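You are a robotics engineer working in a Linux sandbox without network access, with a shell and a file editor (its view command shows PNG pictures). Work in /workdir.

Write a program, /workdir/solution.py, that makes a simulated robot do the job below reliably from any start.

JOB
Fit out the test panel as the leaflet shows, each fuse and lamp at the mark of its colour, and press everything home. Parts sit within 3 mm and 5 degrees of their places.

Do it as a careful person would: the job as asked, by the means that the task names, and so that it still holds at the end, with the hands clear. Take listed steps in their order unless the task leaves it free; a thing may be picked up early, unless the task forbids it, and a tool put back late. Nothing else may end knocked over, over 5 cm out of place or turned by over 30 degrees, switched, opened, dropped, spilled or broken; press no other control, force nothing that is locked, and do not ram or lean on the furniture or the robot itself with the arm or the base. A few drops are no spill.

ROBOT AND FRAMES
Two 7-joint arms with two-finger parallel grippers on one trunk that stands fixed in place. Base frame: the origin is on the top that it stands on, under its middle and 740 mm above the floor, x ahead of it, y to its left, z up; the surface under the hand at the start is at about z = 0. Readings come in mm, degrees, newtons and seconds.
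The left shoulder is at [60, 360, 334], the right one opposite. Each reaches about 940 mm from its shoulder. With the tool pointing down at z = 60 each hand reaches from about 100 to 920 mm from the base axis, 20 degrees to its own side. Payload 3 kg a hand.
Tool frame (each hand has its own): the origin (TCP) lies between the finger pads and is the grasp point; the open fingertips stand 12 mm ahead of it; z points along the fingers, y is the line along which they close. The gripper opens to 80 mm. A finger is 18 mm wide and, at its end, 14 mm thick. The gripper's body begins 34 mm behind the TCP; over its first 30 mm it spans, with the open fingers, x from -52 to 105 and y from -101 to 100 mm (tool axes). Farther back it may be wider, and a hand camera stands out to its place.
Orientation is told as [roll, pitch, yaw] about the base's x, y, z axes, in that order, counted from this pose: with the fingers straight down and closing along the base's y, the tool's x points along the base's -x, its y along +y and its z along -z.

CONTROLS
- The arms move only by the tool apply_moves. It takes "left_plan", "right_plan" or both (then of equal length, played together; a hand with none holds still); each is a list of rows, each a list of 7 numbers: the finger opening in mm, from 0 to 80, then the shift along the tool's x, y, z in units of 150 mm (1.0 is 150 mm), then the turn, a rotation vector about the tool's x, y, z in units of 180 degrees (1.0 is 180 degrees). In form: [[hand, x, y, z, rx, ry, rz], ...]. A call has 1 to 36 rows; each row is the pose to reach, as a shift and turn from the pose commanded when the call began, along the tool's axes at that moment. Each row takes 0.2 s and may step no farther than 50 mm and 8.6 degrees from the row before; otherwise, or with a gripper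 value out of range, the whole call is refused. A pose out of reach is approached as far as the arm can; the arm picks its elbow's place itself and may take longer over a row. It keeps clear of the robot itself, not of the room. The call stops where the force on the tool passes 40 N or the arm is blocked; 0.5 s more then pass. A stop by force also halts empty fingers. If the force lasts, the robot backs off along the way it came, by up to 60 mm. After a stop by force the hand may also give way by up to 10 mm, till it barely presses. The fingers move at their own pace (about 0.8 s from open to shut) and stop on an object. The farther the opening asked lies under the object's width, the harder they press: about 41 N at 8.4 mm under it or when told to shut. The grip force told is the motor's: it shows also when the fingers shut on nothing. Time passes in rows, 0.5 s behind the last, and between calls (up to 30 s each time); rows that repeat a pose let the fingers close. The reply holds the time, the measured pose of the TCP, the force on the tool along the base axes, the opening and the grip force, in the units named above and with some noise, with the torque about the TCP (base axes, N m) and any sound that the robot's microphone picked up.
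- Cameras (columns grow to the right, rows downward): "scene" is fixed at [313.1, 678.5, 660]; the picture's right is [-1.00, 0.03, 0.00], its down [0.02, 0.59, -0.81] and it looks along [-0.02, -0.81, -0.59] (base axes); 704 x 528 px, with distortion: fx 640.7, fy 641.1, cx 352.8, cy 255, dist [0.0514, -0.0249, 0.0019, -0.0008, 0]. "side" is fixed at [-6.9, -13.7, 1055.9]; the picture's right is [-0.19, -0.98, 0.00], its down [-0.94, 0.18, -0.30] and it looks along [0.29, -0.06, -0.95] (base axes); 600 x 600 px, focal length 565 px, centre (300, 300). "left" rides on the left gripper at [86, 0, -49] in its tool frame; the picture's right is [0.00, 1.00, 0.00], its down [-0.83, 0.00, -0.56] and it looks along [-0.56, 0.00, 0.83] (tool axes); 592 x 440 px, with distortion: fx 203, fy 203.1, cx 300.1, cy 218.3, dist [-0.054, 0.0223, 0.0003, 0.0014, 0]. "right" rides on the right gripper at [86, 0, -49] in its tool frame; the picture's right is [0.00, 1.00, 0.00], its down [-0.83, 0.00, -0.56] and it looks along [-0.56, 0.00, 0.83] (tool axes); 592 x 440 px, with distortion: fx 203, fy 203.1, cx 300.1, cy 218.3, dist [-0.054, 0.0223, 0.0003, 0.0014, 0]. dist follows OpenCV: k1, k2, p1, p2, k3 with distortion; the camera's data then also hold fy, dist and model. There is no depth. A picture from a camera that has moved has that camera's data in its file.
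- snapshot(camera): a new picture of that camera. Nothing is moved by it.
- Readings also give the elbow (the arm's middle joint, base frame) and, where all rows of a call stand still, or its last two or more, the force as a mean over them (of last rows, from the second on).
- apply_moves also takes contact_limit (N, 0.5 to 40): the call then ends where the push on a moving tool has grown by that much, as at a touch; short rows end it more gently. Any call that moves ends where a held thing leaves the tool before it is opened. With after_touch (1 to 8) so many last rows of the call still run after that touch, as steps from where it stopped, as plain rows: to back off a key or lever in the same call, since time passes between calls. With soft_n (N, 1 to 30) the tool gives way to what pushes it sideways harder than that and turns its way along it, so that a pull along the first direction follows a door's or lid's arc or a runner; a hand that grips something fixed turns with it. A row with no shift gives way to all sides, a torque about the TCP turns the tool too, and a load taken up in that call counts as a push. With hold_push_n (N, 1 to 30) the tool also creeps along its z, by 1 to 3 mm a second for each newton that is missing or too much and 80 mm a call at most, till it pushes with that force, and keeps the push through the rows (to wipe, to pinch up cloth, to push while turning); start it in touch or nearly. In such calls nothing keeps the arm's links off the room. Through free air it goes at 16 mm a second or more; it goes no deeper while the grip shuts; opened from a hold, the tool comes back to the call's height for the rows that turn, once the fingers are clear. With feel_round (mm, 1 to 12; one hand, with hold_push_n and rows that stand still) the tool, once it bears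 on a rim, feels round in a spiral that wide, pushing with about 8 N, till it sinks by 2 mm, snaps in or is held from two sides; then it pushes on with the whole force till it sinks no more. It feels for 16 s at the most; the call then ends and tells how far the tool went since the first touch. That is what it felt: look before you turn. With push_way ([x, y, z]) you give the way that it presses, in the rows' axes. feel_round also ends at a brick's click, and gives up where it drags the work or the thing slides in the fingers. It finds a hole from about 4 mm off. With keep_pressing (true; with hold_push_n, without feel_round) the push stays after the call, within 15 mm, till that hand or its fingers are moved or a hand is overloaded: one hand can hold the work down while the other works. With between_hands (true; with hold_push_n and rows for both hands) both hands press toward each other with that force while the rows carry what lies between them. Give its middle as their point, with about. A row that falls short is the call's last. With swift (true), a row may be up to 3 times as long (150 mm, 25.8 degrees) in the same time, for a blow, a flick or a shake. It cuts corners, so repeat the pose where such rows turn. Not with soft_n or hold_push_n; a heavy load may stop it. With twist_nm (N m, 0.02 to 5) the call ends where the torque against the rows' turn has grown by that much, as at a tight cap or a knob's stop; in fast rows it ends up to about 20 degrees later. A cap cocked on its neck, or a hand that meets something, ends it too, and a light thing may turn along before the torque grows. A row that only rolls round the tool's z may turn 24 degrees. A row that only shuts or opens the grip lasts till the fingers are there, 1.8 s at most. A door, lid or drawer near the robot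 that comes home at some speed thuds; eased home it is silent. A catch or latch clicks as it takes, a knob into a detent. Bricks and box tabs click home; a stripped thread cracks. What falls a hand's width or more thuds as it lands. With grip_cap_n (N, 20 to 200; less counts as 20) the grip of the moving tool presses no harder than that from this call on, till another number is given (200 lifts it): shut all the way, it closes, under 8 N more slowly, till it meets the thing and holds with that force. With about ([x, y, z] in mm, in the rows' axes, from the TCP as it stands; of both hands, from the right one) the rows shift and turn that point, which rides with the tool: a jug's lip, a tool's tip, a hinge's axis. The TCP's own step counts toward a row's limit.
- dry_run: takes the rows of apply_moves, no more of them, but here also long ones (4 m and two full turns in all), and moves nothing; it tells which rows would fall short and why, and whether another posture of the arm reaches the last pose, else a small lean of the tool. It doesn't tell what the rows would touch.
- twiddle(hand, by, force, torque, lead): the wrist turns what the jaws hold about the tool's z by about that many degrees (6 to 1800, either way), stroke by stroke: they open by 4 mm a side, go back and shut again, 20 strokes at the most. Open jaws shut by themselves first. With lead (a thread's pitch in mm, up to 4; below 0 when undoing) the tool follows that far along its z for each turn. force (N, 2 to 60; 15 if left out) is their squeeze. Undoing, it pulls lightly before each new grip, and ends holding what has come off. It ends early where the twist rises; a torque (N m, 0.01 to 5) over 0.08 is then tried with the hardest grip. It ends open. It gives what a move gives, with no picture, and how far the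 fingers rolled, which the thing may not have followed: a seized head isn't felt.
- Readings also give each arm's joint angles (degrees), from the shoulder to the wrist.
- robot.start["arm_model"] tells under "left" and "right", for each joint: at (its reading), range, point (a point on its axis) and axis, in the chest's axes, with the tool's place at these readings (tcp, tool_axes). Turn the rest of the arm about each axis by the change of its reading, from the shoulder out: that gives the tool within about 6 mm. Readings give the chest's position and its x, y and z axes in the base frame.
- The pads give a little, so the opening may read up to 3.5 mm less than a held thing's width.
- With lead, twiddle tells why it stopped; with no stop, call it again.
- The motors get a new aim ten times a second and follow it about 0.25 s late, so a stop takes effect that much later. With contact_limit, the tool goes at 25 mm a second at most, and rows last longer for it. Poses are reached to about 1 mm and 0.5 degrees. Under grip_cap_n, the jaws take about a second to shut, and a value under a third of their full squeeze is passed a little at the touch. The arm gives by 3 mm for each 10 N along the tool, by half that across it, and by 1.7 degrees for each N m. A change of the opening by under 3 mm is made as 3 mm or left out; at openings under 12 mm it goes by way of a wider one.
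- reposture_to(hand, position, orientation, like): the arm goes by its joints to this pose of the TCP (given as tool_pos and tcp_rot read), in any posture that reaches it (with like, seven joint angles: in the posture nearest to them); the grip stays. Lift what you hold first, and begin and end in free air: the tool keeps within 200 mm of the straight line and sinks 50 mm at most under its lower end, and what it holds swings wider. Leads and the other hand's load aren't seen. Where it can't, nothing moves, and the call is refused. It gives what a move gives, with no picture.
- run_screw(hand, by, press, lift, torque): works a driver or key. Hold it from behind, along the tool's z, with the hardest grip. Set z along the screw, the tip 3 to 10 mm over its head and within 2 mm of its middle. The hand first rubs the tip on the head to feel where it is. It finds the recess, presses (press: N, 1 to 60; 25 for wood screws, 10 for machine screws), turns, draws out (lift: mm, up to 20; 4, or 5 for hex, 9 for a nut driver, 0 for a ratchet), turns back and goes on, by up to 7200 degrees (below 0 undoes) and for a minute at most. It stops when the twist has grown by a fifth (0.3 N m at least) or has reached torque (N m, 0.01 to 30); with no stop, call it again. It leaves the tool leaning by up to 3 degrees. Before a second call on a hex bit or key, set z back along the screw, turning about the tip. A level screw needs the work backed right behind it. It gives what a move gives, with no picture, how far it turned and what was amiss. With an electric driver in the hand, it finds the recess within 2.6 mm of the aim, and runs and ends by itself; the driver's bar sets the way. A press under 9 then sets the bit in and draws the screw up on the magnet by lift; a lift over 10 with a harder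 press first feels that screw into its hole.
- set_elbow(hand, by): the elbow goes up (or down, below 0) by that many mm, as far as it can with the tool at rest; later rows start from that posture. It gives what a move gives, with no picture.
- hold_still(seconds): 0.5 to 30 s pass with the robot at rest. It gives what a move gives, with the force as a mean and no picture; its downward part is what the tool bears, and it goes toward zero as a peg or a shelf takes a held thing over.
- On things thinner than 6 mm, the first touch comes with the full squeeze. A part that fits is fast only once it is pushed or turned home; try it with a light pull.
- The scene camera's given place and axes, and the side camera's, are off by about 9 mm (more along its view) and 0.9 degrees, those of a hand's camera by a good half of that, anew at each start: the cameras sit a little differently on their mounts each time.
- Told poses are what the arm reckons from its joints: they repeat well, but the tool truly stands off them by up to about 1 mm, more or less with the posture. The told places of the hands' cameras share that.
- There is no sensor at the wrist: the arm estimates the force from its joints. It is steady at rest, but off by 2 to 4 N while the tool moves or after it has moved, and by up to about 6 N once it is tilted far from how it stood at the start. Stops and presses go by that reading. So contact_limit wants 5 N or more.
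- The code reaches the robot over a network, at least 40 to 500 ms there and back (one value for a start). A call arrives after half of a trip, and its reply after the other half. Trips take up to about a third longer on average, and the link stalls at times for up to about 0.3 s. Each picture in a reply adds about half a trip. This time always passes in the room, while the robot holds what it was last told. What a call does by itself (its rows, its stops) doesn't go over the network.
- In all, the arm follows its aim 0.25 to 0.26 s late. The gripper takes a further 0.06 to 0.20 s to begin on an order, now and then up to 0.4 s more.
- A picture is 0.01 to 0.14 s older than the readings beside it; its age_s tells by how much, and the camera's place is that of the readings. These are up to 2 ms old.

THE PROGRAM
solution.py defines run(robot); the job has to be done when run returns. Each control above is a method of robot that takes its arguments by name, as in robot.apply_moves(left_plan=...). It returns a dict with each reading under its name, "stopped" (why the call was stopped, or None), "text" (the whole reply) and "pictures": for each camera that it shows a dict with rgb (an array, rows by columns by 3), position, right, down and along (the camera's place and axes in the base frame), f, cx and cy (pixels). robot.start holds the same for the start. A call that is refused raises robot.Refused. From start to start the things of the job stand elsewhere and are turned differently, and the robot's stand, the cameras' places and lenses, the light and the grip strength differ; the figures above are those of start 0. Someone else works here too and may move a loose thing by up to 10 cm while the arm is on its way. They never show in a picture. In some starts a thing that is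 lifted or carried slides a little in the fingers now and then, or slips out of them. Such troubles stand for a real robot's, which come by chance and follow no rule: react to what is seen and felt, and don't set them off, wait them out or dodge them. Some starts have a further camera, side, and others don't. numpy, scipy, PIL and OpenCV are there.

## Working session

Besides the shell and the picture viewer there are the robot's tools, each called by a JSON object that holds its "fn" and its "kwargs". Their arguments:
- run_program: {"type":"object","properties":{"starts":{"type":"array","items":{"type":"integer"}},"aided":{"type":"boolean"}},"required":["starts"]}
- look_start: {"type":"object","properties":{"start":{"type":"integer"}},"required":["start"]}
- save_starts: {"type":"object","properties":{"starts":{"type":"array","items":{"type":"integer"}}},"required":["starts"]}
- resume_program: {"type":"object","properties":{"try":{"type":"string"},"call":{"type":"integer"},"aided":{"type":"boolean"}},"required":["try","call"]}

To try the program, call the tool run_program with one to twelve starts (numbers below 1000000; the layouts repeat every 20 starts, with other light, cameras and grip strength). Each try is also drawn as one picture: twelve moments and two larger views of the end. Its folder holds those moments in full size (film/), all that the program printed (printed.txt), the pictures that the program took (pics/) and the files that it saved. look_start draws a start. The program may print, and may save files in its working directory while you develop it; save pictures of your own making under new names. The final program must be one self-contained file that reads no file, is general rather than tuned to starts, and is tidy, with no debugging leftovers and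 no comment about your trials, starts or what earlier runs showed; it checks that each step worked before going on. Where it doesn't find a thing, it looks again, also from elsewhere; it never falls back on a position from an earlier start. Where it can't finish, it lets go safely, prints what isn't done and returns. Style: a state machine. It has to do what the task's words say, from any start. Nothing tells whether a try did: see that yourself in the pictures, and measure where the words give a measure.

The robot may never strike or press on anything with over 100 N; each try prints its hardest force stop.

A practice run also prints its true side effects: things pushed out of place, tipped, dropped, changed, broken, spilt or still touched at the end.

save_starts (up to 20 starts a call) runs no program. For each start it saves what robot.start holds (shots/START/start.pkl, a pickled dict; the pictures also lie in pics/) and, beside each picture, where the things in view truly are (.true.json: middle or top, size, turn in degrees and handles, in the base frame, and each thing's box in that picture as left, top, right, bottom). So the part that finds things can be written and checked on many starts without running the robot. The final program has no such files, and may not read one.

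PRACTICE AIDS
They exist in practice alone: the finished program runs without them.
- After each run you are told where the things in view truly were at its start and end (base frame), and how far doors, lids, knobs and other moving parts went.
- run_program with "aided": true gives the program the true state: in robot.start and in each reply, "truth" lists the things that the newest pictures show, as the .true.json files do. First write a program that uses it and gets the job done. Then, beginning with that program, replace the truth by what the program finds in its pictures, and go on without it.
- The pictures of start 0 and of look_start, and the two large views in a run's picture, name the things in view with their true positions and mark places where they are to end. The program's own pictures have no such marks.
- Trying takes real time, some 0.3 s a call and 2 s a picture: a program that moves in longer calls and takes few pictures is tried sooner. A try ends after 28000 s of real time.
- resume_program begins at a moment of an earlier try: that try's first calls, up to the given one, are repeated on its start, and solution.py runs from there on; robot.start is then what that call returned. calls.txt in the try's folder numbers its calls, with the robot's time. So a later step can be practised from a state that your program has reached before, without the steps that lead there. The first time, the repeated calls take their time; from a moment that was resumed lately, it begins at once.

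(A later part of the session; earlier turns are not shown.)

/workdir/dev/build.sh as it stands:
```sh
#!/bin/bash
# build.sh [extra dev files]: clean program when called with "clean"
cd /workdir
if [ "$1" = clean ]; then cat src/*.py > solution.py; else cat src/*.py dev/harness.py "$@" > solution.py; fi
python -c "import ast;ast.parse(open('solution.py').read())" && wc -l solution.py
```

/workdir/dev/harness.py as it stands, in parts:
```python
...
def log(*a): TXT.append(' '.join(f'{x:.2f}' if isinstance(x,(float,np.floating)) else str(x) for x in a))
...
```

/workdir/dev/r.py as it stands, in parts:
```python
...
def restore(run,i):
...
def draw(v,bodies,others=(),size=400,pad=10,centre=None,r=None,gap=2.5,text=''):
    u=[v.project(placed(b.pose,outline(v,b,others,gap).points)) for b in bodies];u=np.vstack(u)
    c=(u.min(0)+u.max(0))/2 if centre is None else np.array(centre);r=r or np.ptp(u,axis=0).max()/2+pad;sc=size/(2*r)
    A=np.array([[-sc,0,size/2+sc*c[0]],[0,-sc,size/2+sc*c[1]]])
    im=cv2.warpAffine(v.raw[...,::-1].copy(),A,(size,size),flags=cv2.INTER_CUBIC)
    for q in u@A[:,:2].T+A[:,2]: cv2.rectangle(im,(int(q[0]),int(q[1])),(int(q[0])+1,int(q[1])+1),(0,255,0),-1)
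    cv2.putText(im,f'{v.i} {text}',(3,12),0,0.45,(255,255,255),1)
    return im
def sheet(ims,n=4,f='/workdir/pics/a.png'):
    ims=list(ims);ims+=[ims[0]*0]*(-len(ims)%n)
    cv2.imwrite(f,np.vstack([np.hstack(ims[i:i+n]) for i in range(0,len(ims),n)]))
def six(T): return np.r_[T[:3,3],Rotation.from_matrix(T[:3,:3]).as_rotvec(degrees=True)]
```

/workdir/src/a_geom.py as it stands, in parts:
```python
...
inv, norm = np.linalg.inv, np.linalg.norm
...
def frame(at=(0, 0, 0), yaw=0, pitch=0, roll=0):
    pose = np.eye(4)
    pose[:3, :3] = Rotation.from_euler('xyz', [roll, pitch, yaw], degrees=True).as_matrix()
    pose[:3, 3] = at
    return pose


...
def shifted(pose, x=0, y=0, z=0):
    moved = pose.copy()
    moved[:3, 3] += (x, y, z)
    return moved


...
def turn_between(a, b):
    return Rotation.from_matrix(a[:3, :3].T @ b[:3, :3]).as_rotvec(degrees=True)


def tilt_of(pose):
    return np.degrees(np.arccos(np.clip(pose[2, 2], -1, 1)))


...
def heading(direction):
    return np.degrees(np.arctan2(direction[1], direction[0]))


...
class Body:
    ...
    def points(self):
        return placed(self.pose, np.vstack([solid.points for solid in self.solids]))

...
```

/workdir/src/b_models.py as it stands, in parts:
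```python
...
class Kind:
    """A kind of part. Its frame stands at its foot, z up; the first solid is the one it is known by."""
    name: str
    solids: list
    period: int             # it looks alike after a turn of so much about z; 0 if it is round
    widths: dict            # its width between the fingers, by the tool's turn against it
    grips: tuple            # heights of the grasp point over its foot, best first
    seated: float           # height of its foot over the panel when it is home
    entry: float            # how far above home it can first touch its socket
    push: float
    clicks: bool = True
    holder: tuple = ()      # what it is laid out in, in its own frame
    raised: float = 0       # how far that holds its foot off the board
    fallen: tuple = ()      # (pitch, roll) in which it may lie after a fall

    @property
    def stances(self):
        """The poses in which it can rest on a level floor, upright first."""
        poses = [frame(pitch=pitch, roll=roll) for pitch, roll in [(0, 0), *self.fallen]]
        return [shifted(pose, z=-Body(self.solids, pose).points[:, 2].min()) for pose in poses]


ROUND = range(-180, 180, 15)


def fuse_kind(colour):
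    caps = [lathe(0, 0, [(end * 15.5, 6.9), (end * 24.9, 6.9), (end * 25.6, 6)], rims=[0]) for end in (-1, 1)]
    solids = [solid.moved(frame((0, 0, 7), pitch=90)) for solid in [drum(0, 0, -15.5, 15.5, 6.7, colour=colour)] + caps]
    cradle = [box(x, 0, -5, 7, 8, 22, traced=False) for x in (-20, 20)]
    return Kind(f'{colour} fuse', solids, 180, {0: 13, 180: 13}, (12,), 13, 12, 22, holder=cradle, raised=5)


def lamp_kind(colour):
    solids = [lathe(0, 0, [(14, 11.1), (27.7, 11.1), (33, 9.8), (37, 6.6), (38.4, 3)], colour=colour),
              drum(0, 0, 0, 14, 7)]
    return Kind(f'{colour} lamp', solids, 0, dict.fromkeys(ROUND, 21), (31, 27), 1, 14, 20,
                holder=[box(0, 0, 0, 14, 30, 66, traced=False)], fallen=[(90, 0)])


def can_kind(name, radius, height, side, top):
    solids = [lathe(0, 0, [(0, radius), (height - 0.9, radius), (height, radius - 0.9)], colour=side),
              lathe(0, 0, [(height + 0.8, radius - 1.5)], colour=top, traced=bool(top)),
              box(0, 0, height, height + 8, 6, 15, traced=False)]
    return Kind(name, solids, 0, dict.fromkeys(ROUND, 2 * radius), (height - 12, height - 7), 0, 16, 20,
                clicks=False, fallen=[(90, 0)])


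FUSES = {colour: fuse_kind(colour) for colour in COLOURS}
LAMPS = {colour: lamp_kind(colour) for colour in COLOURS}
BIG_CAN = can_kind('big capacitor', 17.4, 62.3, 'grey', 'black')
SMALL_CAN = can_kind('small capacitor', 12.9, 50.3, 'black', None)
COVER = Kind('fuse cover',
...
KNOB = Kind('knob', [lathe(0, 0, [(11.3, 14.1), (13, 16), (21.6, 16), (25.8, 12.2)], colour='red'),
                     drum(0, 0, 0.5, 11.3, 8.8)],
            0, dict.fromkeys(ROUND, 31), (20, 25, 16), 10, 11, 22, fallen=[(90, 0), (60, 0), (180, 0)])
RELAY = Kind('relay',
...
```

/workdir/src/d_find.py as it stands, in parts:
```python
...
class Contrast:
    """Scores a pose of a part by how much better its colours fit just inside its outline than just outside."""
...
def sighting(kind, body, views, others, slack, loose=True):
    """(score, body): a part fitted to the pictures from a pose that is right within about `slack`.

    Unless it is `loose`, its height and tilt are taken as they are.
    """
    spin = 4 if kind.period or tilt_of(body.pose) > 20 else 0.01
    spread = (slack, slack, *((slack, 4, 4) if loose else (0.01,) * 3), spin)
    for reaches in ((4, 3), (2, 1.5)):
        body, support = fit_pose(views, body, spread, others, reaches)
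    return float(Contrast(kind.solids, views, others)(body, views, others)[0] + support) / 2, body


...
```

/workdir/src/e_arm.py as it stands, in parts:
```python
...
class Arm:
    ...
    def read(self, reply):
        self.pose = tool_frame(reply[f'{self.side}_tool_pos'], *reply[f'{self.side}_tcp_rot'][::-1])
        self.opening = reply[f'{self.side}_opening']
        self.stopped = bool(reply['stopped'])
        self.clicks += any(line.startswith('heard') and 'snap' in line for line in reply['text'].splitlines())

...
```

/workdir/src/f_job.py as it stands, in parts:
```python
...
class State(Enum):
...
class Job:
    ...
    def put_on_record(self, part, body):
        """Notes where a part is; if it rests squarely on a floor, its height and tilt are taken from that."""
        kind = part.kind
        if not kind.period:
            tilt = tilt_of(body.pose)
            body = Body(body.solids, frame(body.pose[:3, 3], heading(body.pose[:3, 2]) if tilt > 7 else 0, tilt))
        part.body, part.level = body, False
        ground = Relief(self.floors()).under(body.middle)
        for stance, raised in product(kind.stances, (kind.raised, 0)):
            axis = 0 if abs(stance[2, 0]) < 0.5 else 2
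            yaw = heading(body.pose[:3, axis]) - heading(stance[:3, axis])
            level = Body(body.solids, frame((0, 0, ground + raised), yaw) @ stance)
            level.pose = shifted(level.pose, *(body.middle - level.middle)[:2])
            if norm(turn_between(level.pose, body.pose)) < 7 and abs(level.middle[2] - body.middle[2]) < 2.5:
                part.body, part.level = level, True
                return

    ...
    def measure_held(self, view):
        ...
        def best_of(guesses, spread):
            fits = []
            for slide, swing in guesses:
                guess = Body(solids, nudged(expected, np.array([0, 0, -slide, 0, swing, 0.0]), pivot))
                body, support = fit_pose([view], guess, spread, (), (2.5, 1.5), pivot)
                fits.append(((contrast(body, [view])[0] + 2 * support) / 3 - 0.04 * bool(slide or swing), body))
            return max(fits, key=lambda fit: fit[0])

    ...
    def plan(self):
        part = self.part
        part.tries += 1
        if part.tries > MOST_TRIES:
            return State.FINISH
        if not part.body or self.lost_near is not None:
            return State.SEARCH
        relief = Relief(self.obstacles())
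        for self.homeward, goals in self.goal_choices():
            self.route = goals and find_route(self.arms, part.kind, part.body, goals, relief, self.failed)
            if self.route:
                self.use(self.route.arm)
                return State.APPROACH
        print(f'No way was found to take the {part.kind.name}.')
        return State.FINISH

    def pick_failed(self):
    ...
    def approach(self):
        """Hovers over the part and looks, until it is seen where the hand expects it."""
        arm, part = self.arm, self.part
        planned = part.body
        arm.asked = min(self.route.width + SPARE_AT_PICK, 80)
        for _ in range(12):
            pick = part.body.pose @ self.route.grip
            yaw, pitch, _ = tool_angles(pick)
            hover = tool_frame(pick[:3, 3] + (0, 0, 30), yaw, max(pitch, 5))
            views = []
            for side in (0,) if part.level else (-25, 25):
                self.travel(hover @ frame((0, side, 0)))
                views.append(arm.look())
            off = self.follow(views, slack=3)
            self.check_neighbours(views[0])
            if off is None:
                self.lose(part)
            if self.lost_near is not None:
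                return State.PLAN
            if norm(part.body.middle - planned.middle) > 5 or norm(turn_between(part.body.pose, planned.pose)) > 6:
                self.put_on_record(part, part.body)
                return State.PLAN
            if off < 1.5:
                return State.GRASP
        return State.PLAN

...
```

```bash
cd /workdir; cat dev/lg.sh; cat dev/r.py; grep -v '^     mv\|^     pic' runs/015_start9/log.txt | cut -c1-200 | head -90
```

```text
#!/bin/bash
# lg.sh run 'pattern' nth count
f=$(ls -d /workdir/runs/$1*)/log.txt
n=$(grep -n -E "$2" $f | sed -n "${3:-1}p" | cut -d: -f1)
tail -n +$n $f | grep -v -E "^ +(cpu|dry)" | sed -E "s/ J \[[^]]*\]//; s/stopped in row ([0-9]+) \([a-z]+ hand\): the force on the tool changed.*/TOUCH\1/; s/\{'contact_limit': ([0-9]+)\}/c\1/; s/'hold_push_n': /push/; s/'soft_n': /s/; s/ +/ /g; s/ call [0-9]+//; s/\[ /[/g; s/\.00//; s/np.float64//g; s/array//g" | awk '/^ pic/{p=$2; next} /^ (held|follow|panel)/{print p":"$0; next} {print}' | cut -c1-${5:-150} | head -${4:-40}
import pickle,glob,sys,time,types
exec(''.join(open(f).read() for f in sorted(glob.glob('/workdir/src/*.py'))))
np.set_printoptions(precision=2,suppress=True,linewidth=170)
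_L={}
def logof(run):
    if run not in _L: _L[run]=pickle.load(open(glob.glob(f'/workdir/runs/{run}*/log.pkl')[0] if '_' not in run else f'/workdir/runs/{run}/log.pkl','rb'))
    return _L[run]
def restore(run,i):
    tag,r=logof(run)[i]; s=r['job']; j=Job.__new__(Job)
    side,p=list(r['pictures'].items())[0]
    j.panel=Body(fittings(s['marks']),s['panel']); j.parts=parts_list(s['marks']); j.holders=[Body(j.parts[k].kind.holder,p) for k,p in s.get('holders',[])]; j.board=Body([BOARD],s.get('board',s['panel'])); j.lost_near=None; j.failed=[]
    for q,(pose,level,home) in zip(j.parts,s['parts']): q.body=None if pose is None else Body(q.kind.solids,pose); q.level=level; q.home=home
    j.part=None if s['part'] is None else j.parts[s['part']]; j.held=s['held']
    j.arm=types.SimpleNamespace(opening=s['opening'],side=side)
    v=View(p,Camera(*s['cams'][side]),s['opening']); v.raw=p['rgb']; v.tag=tag; v.i=i; v.truth=r.get('truth')
    return j,v
def tags(run,*words): return [i for i,(t,r) in enumerate(logof(run)) if all(w in t for w in words) and r.get('job')]
def draw(v,bodies,others=(),size=400,pad=10,centre=None,r=None,gap=2.5,text=''):
    u=[v.project(placed(b.pose,outline(v,b,others,gap).points)) for b in bodies];u=np.vstack(u)
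    c=(u.min(0)+u.max(0))/2 if centre is None else np.array(centre);r=r or np.ptp(u,axis=0).max()/2+pad;sc=size/(2*r)
    A=np.array([[-sc,0,size/2+sc*c[0]],[0,-sc,size/2+sc*c[1]]])
    im=cv2.warpAffine(v.raw[...,::-1].copy(),A,(size,size),flags=cv2.INTER_CUBIC)
    for q in u@A[:,:2].T+A[:,2]: cv2.rectangle(im,(int(q[0]),int(q[1])),(int(q[0])+1,int(q[1])+1),(0,255,0),-1)
    cv2.putText(im,f'{v.i} {text}',(3,12),0,0.45,(255,255,255),1)
    return im
def sheet(ims,n=4,f='/workdir/pics/a.png'):
    ims=list(ims);ims+=[ims[0]*0]*(-len(ims)%n)
    cv2.imwrite(f,np.vstack([np.hstack(ims[i:i+n]) for i in range(0,len(ims),n)]))
def six(T): return np.r_[T[:3,3],Rotation.from_matrix(T[:3,:3]).as_rotvec(degrees=True)]
##  survey t 0 call 0
   cal right True [ 1.2  4.5 -6.6  0.4 -0.1 -0.2] [ 279.2 -119.1   35.1    0.     0.     0.1] [213.5 189.1 161.5]
   cal left True [ 5.5  5.3  7.7  0.6 -0.3  0.2] [ 280.3 -119.8   35.2    0.     0.    -0. ] [203.9 181.1 158.4]
   found knob [ 409.3 -394.2   27.8] tilt 3 head 0 True
   found blue lamp [205.1 159.7  40.4] tilt 4 head 0 True
   found yellow lamp [205.8 224.9  41.4] tilt 5 head 0 True
   found small capacitor [ 324.4 -434.2   43.7] tilt 1 head 0 True
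   found red fuse [280.4 158.9  22.7] tilt 4 head 0 True
   found relay [ 233.9 -354.4   51.8] tilt 0 head 0 True
   found red lamp [205.   95.4  41.6] tilt 3 head 0 True
   found blue fuse [280.6 224.2  23.3] tilt 1 head 1 True
   found yellow fuse [279.7  93.8  23.1] tilt 10 head 176 False
   found relay [ 234.4 -434.6   51.4] tilt 1 head 1 True
   found fuse cover [399.8  95.   33.6] tilt 0 head -180 True
   found fuse cover [399.8 160.1  34.2] tilt 3 head 0 True
   found fuse cover [399.6 224.1  36.2] tilt 3 head 1 False
   found big capacitor [ 324.9 -354.2   50.2] tilt 1 head 0 True
   cpu 12.19
##  next_part t 60.00 call 41
   cpu 0.00
## blue fuse plan t 60.00 call 41
     dry right hand would fall short: row 1, 2, 3, 4, 5, 6 (row 1: the arm would meet the other arm; short by
     dry right hand would fall short: row 1, 2, 3, 4, 5, 6 (row 1: the arm would meet the other arm; short by
     dry right hand would fall short: row 1, 2, 3, 4, 5, 6 (row 1: the arm would meet the other arm; short by
     dry every row is in reach
     dry every row is in reach
   route 2 dry 5 ('left', np.int64(13), array([282.1, 224.2,  33.9,   0.8,  15. ,   0. ]), array([ 241.9, -113.7,   66. ,   -0. ,   15. ,    0. ]))
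   cpu 0.21
## blue fuse approach t 60.00 call 46
   follow 0.72 [279.9 224.5  16.1   0.   -0.   -0.1] score 0.83 level True
   cpu 0.16
## blue fuse grasp t 74.30 call 48
   follow 0.26 [280.1 224.6  16.1   0.   -0.   -0.3] score 0.77 level True
   off_seat [340.7 -32.1   0.3] sup 0.72
   cpu 0.07
## blue fuse lift t 80.10 call 52
   held True [ -1.7   0.6 -18.2   0.   -0.1  -0.3]
   cpu 0.98
## blue fuse carry t 83.40 call 55
   cpu 0.03
## blue fuse align t 87.30 call 56
   held True [ -1.6   0.5 -18.1   0.   -0.3  -0.3]
   panel True [ 280.6 -119.8   35.3    0. ] seat [ 240.6 -113.8   48.3]
   held True [ -1.7   0.7 -18.2   0.3  -0.1  -0.3]
   panel True [ 280.5 -119.8   35.4   -0. ] seat [ 240.5 -113.8   48.4]
   cpu 2.28
## blue fuse press t 93.30 call 60
   off_seat [ 0.7 -1.1  1.6] sup 0.28
   cpu 0.01
## blue fuse release t 101.00 call 63
   cpu 0.00
## blue fuse verify t 104.50 call 65
   panel True [ 280.3 -119.7   35.3   -0. ] seat [ 240.3 -113.7   48.3]
   off_seat [ 0.5 -0.5  0.9] sup 0.96
   cpu 0.23
## blue fuse next_part t 104.50 call 66
   cpu 0.00
## yellow fuse plan t 104.50 call 66
   route 2 dry 0 None
   route 216 dry 0 None
   cpu 0.81
## yellow fuse finish t 104.50 call 66
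   cpu 0.04
```

```bash
cd /workdir; grep -n 'lose\|found\|follow' runs/015_start1/log.txt | cut -c1-160 | head -120
```

```text
45:   found knob [ 411.3 -395.2   27.5] tilt 4 head 0 True
46:   found small capacitor [ 326.5 -435.3   43.3] tilt 1 head 0 True
47:   found blue lamp [204.8 159.3  41.5] tilt 6 head 0 True
48:   found yellow lamp [204.5 223.7  41.4] tilt 4 head 0 True
49:   found red lamp [205.   94.8  41.5] tilt 6 head 0 True
50:   found blue fuse [278.9 223.5  23.9] tilt 1 head 0 True
51:   found red fuse [279.5 158.4  23.6] tilt 3 head 2 True
52:   found relay [ 236.  -355.3   51.3] tilt 0 head 0 True
53:   found relay [ 236.3 -435.5   51.1] tilt 1 head 0 True
54:   found yellow fuse [280.2  93.8  23.5] tilt 1 head 3 True
55:   found fuse cover [399.2 159.9  32.9] tilt 1 head -180 True
56:   found fuse cover [398.6 224.8  33.2] tilt 1 head -180 True
57:   found fuse cover [399.5  95.2  32.6] tilt 1 head 0 True
58:   found big capacitor [ 327.1 -355.9   48.4] tilt 3 head 0 False
72:   follow 0.95 [278.6 224.4  15.5  -0.   -0.    0.2] score 0.85 level True
73:   lose blue lamp 0.16
85:   found blue lamp [203.9 159.7  40.5] tilt 4 head 0 True
97:   follow 0.19 [278.4 224.5  15.5   0.   -0.    0.3] score 0.84 level True
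103:   follow 0.45 [278.9 224.4  15.5  -0.   -0.   -0.2] score 0.74 level True
151:   follow 1.61 [278.8  94.5  15.5  -0.   -0.    0.3] score 0.74 level True
152:   lose red lamp 0.17
164:   found red lamp [203.8  94.8  40.6] tilt 3 head 0 True
174:   follow 0.28 [279.   94.4  15.5  -0.   -0.    0.1] score 0.76 level True
180:   follow 0.33 [279.   94.7  15.5  -0.   -0.    0.5] score 0.55 level True
232:   follow 1.55 [278.3 159.4  15.5  -0.   -0.    0.1] score 0.78 level True
235:   follow 0.40 [278.6 159.6  15.5  -0.   -0.    0.3] score 0.80 level True
241:   follow 0.48 [279.1 159.4  15.5  -0.   -0.    0.2] score 0.72 level True
289:   follow 0.43 [ 398.9  159.7   10.6    0.     0.  -179.9] score 0.89 level True
295:   follow 0.34 [ 398.7  160.    10.6    0.    -0.  -179.9] score 0.69 level True
343:   follow 0.20 [ 398.6  224.6   10.6   -0.     0.  -179.8] score 0.88 level True
349:   follow 0.33 [ 398.7  224.9   10.6    0.     0.  -179.7] score 0.68 level True
371:   found fuse cover [402.9 224.1  32.4] tilt 1 head 1 True
381:   follow 0.52 [403.  224.6  10.6   0.   -0.    0.5] score 0.92 level True
387:   follow 0.21 [402.8 224.5  10.6   0.   -0.    0.5] score 0.65 level True
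435:   follow 0.56 [399.   94.9  10.6   0.    0.    0.1] score 0.88 level True
441:   follow 0.16 [398.9  95.   10.6   0.   -0.    0.1] score 0.74 level True
508:   follow 0.08 [204.1 160.6  10.6  -0.   -0.   -0. ] score 0.87 level True
514:   follow 0.52 [204.3 160.1  10.6   0.   -0.   -0. ] score 0.88 level True
614:   follow 0.77 [204.2 225.1  10.6  -0.   -0.    0. ] score 0.77 level True
620:   follow 0.15 [204.4 225.   10.6   0.    0.   -0. ] score 0.78 level True
673:   follow 1.08 [204.7  95.3  10.6  -0.   -0.   -0. ] score 0.79 level True
679:   follow 0.38 [205.   95.   10.6  -0.   -0.   -0. ] score 0.77 level True
729:   follow 1.52 [ 326.  -435.5   10.6   -0.    -0.     0. ] score 0.67 level True
730:   lose big capacitor 0.17
781:   found big capacitor [ 325.8 -355.3   49.8] tilt 2 head 0 True
791:   follow 0.14 [ 326.2 -435.5   10.6   -0.    -0.     0. ] score 0.67 level True
797:   follow 0.68 [ 326.8 -435.8   10.6   -0.    -0.     0. ] score 0.46 level True
846:   follow None [ 327.7 -356.8   10.6    0.     0.     0. ] score 0.42 level True
847:   lose big capacitor 0.78
898:   found big capacitor [ 325.8 -355.5   49.8] tilt 2 head 0 True
908:   follow None [ 327.4 -356.8   10.6    0.     0.     0. ] score 0.40 level True
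909:   lose big capacitor 0.78
960:   found big capacitor [ 325.9 -355.2   49.7] tilt 2 head 0 True
970:   follow None [ 327.6 -356.6   10.6    0.     0.     0. ] score 0.39 level True
971:   lose big capacitor 0.74
1022:   found big capacitor [ 326.  -355.3   50. ] tilt 2 head 0 True
1032:   follow None [ 327.1 -356.4   10.6    0.     0.     0. ] score 0.40 level True
1033:   lose big capacitor 0.74
1059:   found big capacitor [ 326.5 -355.    50.5] tilt 3 head 0 True
1070:   follow None [ 328.7 -356.9   10.6    0.     0.     0. ] score 0.41 level True
1071:   lose big capacitor 0.74
1097:   found big capacitor [ 326.9 -355.7   49.2] tilt 3 head 0 False
1110:   follow 3.17 [ 326.7 -355.4    8.5    0.2    0.3    0. ] score 0.49 level False
1115:   follow 0.30 [ 326.7 -355.4    8.8    0.3    0.2    0. ] score 0.52 level False
1121:   follow 1.16 [ 327.9 -355.5    8.8    0.3    0.2    0. ] score 0.46 level False
1170:   follow 2.31 [ 411.1 -395.7   10.1   -0.     0.    -0. ] score 0.85 level True
1173:   follow 0.21 [ 410.9 -395.6   10.1    0.     0.    -0. ] score 0.79 level True
1179:   follow 0.47 [ 411.4 -395.8   10.1    0.    -0.    -0. ] score 0.93 level True
1227:   follow 0.35 [ 236.2 -355.1   11.6    0.    -0.     0.4] score 0.86 level True
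1233:   follow 0.42 [ 235.8 -354.8   11.6    0.    -0.    -0.1] score 0.72 level True
1282:   follow 0.47 [ 236.2 -435.1   11.6   -0.    -0.     0. ] score 0.85 level True
1288:   follow 0.52 [ 235.8 -434.7   11.6   -0.    -0.     0.8] score 0.77 level True
```

```bash
cd /workdir; grep -n -B3 'lose' runs/015_start1/log.txt | grep pic | head; cat > dev/w1.py <<'E'
exec(open('/workdir/dev/r.py').read())
run='015_start1'
ims=[]
import re
L=open(f'runs/{run}/log.txt').read().split('\n')
last=None
for l in L:
    if l.startswith('     pic'): last=int(l.split()[1])
    if l.startswith('   lose') and len(ims)<8:
        j,v=restore(run,last); name=' '.join(l.split()[1:-1])
        p=[q for q in j.parts if q.kind.name==name][0]
        others=j.others(but=p)
        s,b=sighting(p.kind,p.body,[v],others,3,loose=False)
        c=Contrast(p.kind.solids,[v],others)(b,[v],others)[0]
        print(last,name,s,c,b.middle,p.body.middle)
        ims.append(draw(v,[b],others,pad=30,text=name))
sheet(ims)
E
python dev/w1.py
```

```text
71-     pic 17
150-     pic 27
728-     pic 87
845-     pic 115
907-     pic 137
969-     pic 159
1031-     pic 181
1069-     pic 191
17 blue lamp 0.1553483694982427 0.11065608351977903 [206.87 157.38  40.64] [206.55 156.43  40.64]
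27 red lamp 0.171935277886979 0.10881394472989168 [207.4   92.74  40.64] [207.68  91.73  40.64]
87 big capacitor 0.16516793211326708 0.1444849080052869 [ 329.35 -358.37   48.4 ] [ 329.24 -357.98   48.4 ]
115 big capacitor 0.4232498169421477 0.411954779373972 [ 325.55 -355.44   51.85] [ 327.71 -356.78   51.85]
137 big capacitor 0.3936389483319631 0.3598675378939001 [ 325.42 -354.99   51.85] [ 327.44 -356.78   51.85]
159 big capacitor 0.38817138666549633 0.3731326364701794 [ 325.15 -354.98   51.85] [ 327.58 -356.59   51.85]
181 big capacitor 0.40682281698281564 0.3655189929469939 [ 325.43 -354.92   51.85] [ 327.09 -356.41   51.85]
191 big capacitor 0.43194983905156004 0.4198864276592548 [ 326.01 -355.69   51.85] [ 328.67 -356.93   51.85]
```

View /workdir/pics/a.png

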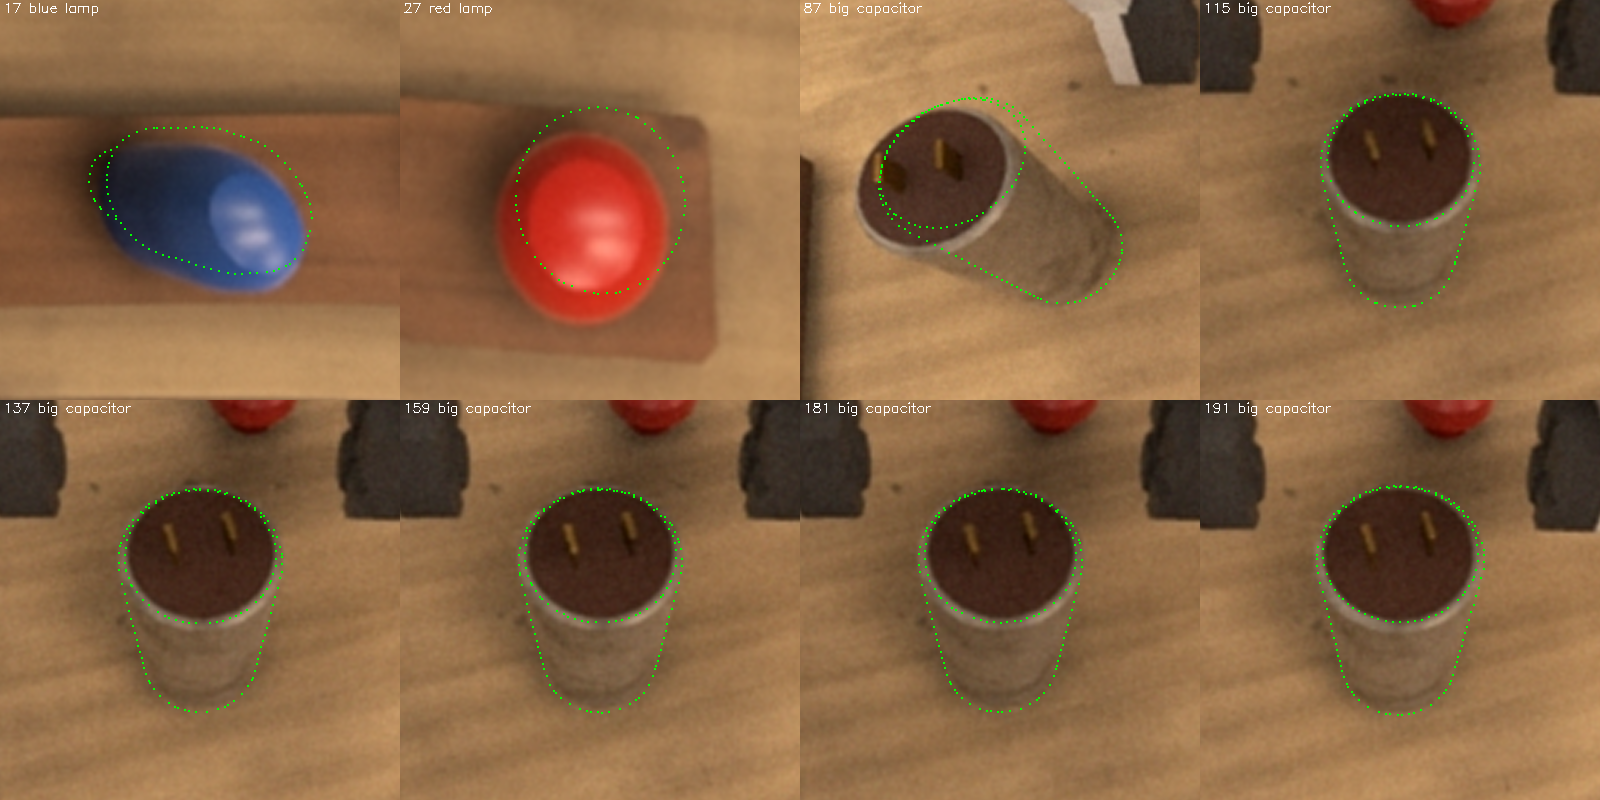

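```bash
cd /workdir; python - <<'E'
import re
def sub(f,a,b,n=1):
    s=open(f).read(); assert s.count(a)>=1,(f,a); open(f,'w').write(s.replace(a,b) if n==0 else s.replace(a,b,n))
B='src/b_models.py'; F='src/f_job.py'; D='src/d_find.py'
sub(B,"""    fallen: tuple = ()      # (pitch, roll) in which it may lie after a fall
""","""    fallen: tuple = ()      # (pitch, roll) in which it may lie after a fall
    axis: int = None        # which of its axes it is round about
    plain: float = 1        # how plainly it stands out against wood
""")
sub(B,"""        return [shifted(pose, z=-Body(self.solids, pose).points[:, 2].min()) for pose in poses]
""","""        return [shifted(pose, z=-Body(self.solids, pose).points[:, 2].min()) for pose in poses]

    def unspun(self, body):
        \"\"\"The body with a standard turn about the axis that it is round about; that turn cannot be seen.\"\"\"
        if self.axis is None:
            return body
        direction = body.pose[:3, self.axis]
        towards, slope = heading(direction), np.degrees(np.arcsin(direction[2].clip(-1, 1)))
        pose = frame(body.middle, towards, 45 * self.axis - slope)
        if self.axis == 2 and abs(slope) > 45:
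            pose = pose @ frame(yaw=-np.sign(slope) * towards)
        return Body(body.solids, pose @ frame(-self.solids[0].middle))
""")
sub(B,"""(12,), 13, 12, 22, holder=cradle, raised=5)""","""(12,), 13, 12, 22,
                holder=cradle, raised=5, axis=0)""")
sub(B,"""traced=False)], fallen=[(90, 0)])""","""traced=False)], fallen=[(90, 0)], axis=2)""")
sub(B,"def can_kind(name, radius, height, side, top):","def can_kind(name, radius, height, side, top, plain):")
sub(B,"clicks=False, fallen=[(90, 0)])","clicks=False, fallen=[(90, 0)], axis=2, plain=plain)")
sub(B,"'grey', 'black')","'grey', 'black', 0.68)")
sub(B,"'black', None)","'black', None, 0.9)")
sub(B,"fallen=[(90, 0), (60, 0), (180, 0)])","fallen=[(90, 0), (60, 0), (180, 0)], axis=2)")
sub(D,"""    return float(Contrast(kind.solids, views, others)(body, views, others)[0] + support) / 2, body""",
"""    return float(Contrast(kind.solids, views, others)(body, views, others)[0] + support) / (2 * kind.plain), body""")
sub(F,"""        kind = part.kind
        if not kind.period:
            tilt = tilt_of(body.pose)
            body = Body(body.solids, frame(body.pose[:3, 3], heading(body.pose[:3, 2]) if tilt > 7 else 0, tilt))
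        part.body, part.level = body, False
""","""        kind, body = part.kind, part.kind.unspun(body)
        part.body, part.level = body, False
""")
sub(F,"""            if norm(part.body.middle - planned.middle) > 5 or norm(turn_between(part.body.pose, planned.pose)) > 6:
                self.put_on_record(part, part.body)
                return State.PLAN
""","""            if not part.level:
                self.put_on_record(part, part.body)
            if norm(part.body.middle - planned.middle) > 5 or norm(turn_between(part.body.pose, planned.pose)) > 6:
                self.put_on_record(part, part.body)
                return State.PLAN
""")
sub(F,"""        print(f'No way was found to take the {part.kind.name}.')
        return State.FINISH
""","""        print(f'No way was found to take the {part.kind.name}; looking at it again.')
        self.lost_near, part.body = part.body.middle, None
        part.tries += 5
        return State.PLAN
""")
sub(F,"""                fits.append(((contrast(body, [view])[0] + 2 * support) / 3 - 0.04 * bool(slide or swing), body))""",
"""                score = (contrast(body, [view])[0] + 2 * support) / (3 * self.part.kind.plain)
                fits.append((score - 0.04 * bool(slide or swing), body))""")
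E
cat > dev/w2.py <<'E'
exec(open('/workdir/dev/r.py').read())
rng=np.random.default_rng(0)
for k in (FUSES['red'],LAMPS['red'],KNOB):
  for i in range(200):
    P=np.eye(4);P[:3,:3]=Rotation.random(random_state=i).as_matrix();P[:3,3]=rng.normal(0,50,3)
    b=Body(k.solids,P);u=k.unspun(b)
    assert np.allclose(b.middle,u.middle,atol=1e-6) and np.allclose(b.pose[:3,k.axis],u.pose[:3,k.axis]),(k.name,i)
for P in (frame(yaw=50,pitch=3,roll=2),frame(yaw=50,pitch=177,roll=2),frame(yaw=50,pitch=88,roll=20)):
    print(six(KNOB.unspun(Body(KNOB.solids,P)).pose))
print(six(FUSES['red'].unspun(Body(FUSES['red'].solids,frame(yaw=176,pitch=2,roll=10))).pose))
E
python dev/w2.py; dev/build.sh; dev/lg.sh 015_start1 'cover grasp' 2 45
```

```text
[ 0.    0.    0.   -1.01  3.46 -0.  ]
[ -0.     0.     0.     0.   176.53   1.56]
[ -0.    -0.     0.   -23.02  85.93  23.78]
[  0.09   1.21  -0.11  -3.07   0.11 175.97]
1560 solution.py
## fuse cover grasp t 242.80
 mv 166 l 2 [398.3 224.6 72.4] [-0.2 14.9 0.3] F [0.6 0.5 0. ] w 48 
 mv 167 l 7 c10 [399.1 224.5 42.8] [0.3 14.8 0.4] F [0. 0.5 0.8] w 48 
51: follow 0.33 [398.7 224.9 10.6 0. 0. -179.7] score 0.68 level True
 mv 169 l 3 [399.1 224.7 43. ] [0.3 14.8 0.4] F [-0.2 0.6 1. ] w 34 
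 off_seat [322.7 -24.3 0.1] sup 0.64
## fuse cover lift t 248.70
 mv 170 l 6 c9 [398.8 224.8 60.5] [0.3 14.8 0.4] F [1.2 0.3 -2.3] w 34 
 mv 171 l 4 [398.7 224.4 126.4] [0.5 14.9 0.5] F [-0.5 -0.4 -2. ] w 4.20 stopped in row 4 (left hand): the held thing left the tool; the commanded pos
## fuse cover dropped t 252.10
 mv 173 l 4 [398.5 224.4 166.3] [0.5 15. 0.5] F [0.3 0.3 -2.5] w 0 
## fuse cover plan t 254.20
## fuse cover search t 254.20
 mv 174 l 2 [398.7 224.2 169.8] [0.5 14.9 0.5] F [0.3 -0.5 -2.8] w 80 
 mv 175 l 3 [438.6 163.9 170. ] [0. 25. -0.1] F [0.1 0.4 -1.2] w 80 
 mv 177 l 3 [470.1 224.6 169.9] [-0.1 25. 0. ] F [-0.3 -1.3 -0.4] w 80 
 mv 179 l 3 [438.6 284.8 170.3] [-0.1 24.9 0. ] F [0. -0.5 -2.1] w 80 
 found fuse cover [402.9 224.1 32.4] tilt 1 head 1 True
## fuse cover plan t 260.30
 route 2 dry 2 ('left', (34.0), ([402.9, 224.1, 42.6, 0.6, 15. , 0. ]), ([239.1, -55.6, 66.9, 0.2, 15. , -0. ]))
## fuse cover approach t 260.30
 mv 183 l 4 [403.1 224.2 79.4] [0.2 15.1 0.6] F [0. 1.2 0.6] w 48 
56: follow 0.52 [403. 224.6 10.6 0. -0. 0.5] score 0.92 level True
## fuse cover grasp t 271.80
 mv 185 l 2 [403.2 224.4 73. ] [0.2 15.1 0.6] F [-0.2 0.3 0.8] w 48 
 mv 186 l 8 c10 [402.9 224.3 42.7] [0.2 15.1 0.6] F [1. -0.3 1.7] w 48 
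57: follow 0.21 [402.8 224.5 10.6 0. -0. 0.5] score 0.65 level True
 mv 188 l 3 [402.9 224.4 42.9] [0.2 15.1 0.6] F [0.8 -0.1 1.8] w 34 
 off_seat [324.5 -24.3 0.3] sup 0.60
## fuse cover lift t 278.10
 mv 189 l 6 c9 [403. 224.4 60.5] [0.2 15.1 0.6] F [0.1 0.4 -2.5] w 34 
 mv 190 l 4 [402.1 224.8 125.7] [0.2 15.1 0.6] F [0.7 1. -3. ] w 34 
58: held True [-0.3 -0.1 -31.7 0. 0.3 0.1]
## fuse cover carry t 281.70
 mv 192 l 10 [238.4 -55.3 126.2] [0.3 14.6 -0.1] F [0.9 0.7 -2.3] w 34 
## fuse cover align t 286
59: held True [-0.4 -0.3 -34.9 0.1 0.3 -0. ]
59: panel True [279.6 -119.2 34.9 0.2] seat [239.3 -55.3 34.9]
 mv 194 l 6 c8 [239.3 -54.3 104. ] [0. 14.2 0.3] F [-0.7 0.6 -0.2] w 34 
60: held True [-0.4 -0.4 -34.5 -0.2 0.3 0.1]
60: panel True [279.3 -119.4 34.8 0.3] seat [239. -55.6 34.8]
 mv 196 l 2 c8 [239. -55.5 103.8] [0. 14.2 0.3] F [-0.7 1.2 -0.5] w 34 
## fuse cover press t 292
 mv 197 l 16 c6 [239.1 -55.4 70.3] [0.2 13.5 0.4] F [0.4 0.8 1.2] w 34 TOUCH16
 mv 198 l 14 {push24, s3} [238.8 -55.2 69.1] [0.3 12.9 0.3] F [-0.9 1.8 23.9] w 34 heard: snap
```

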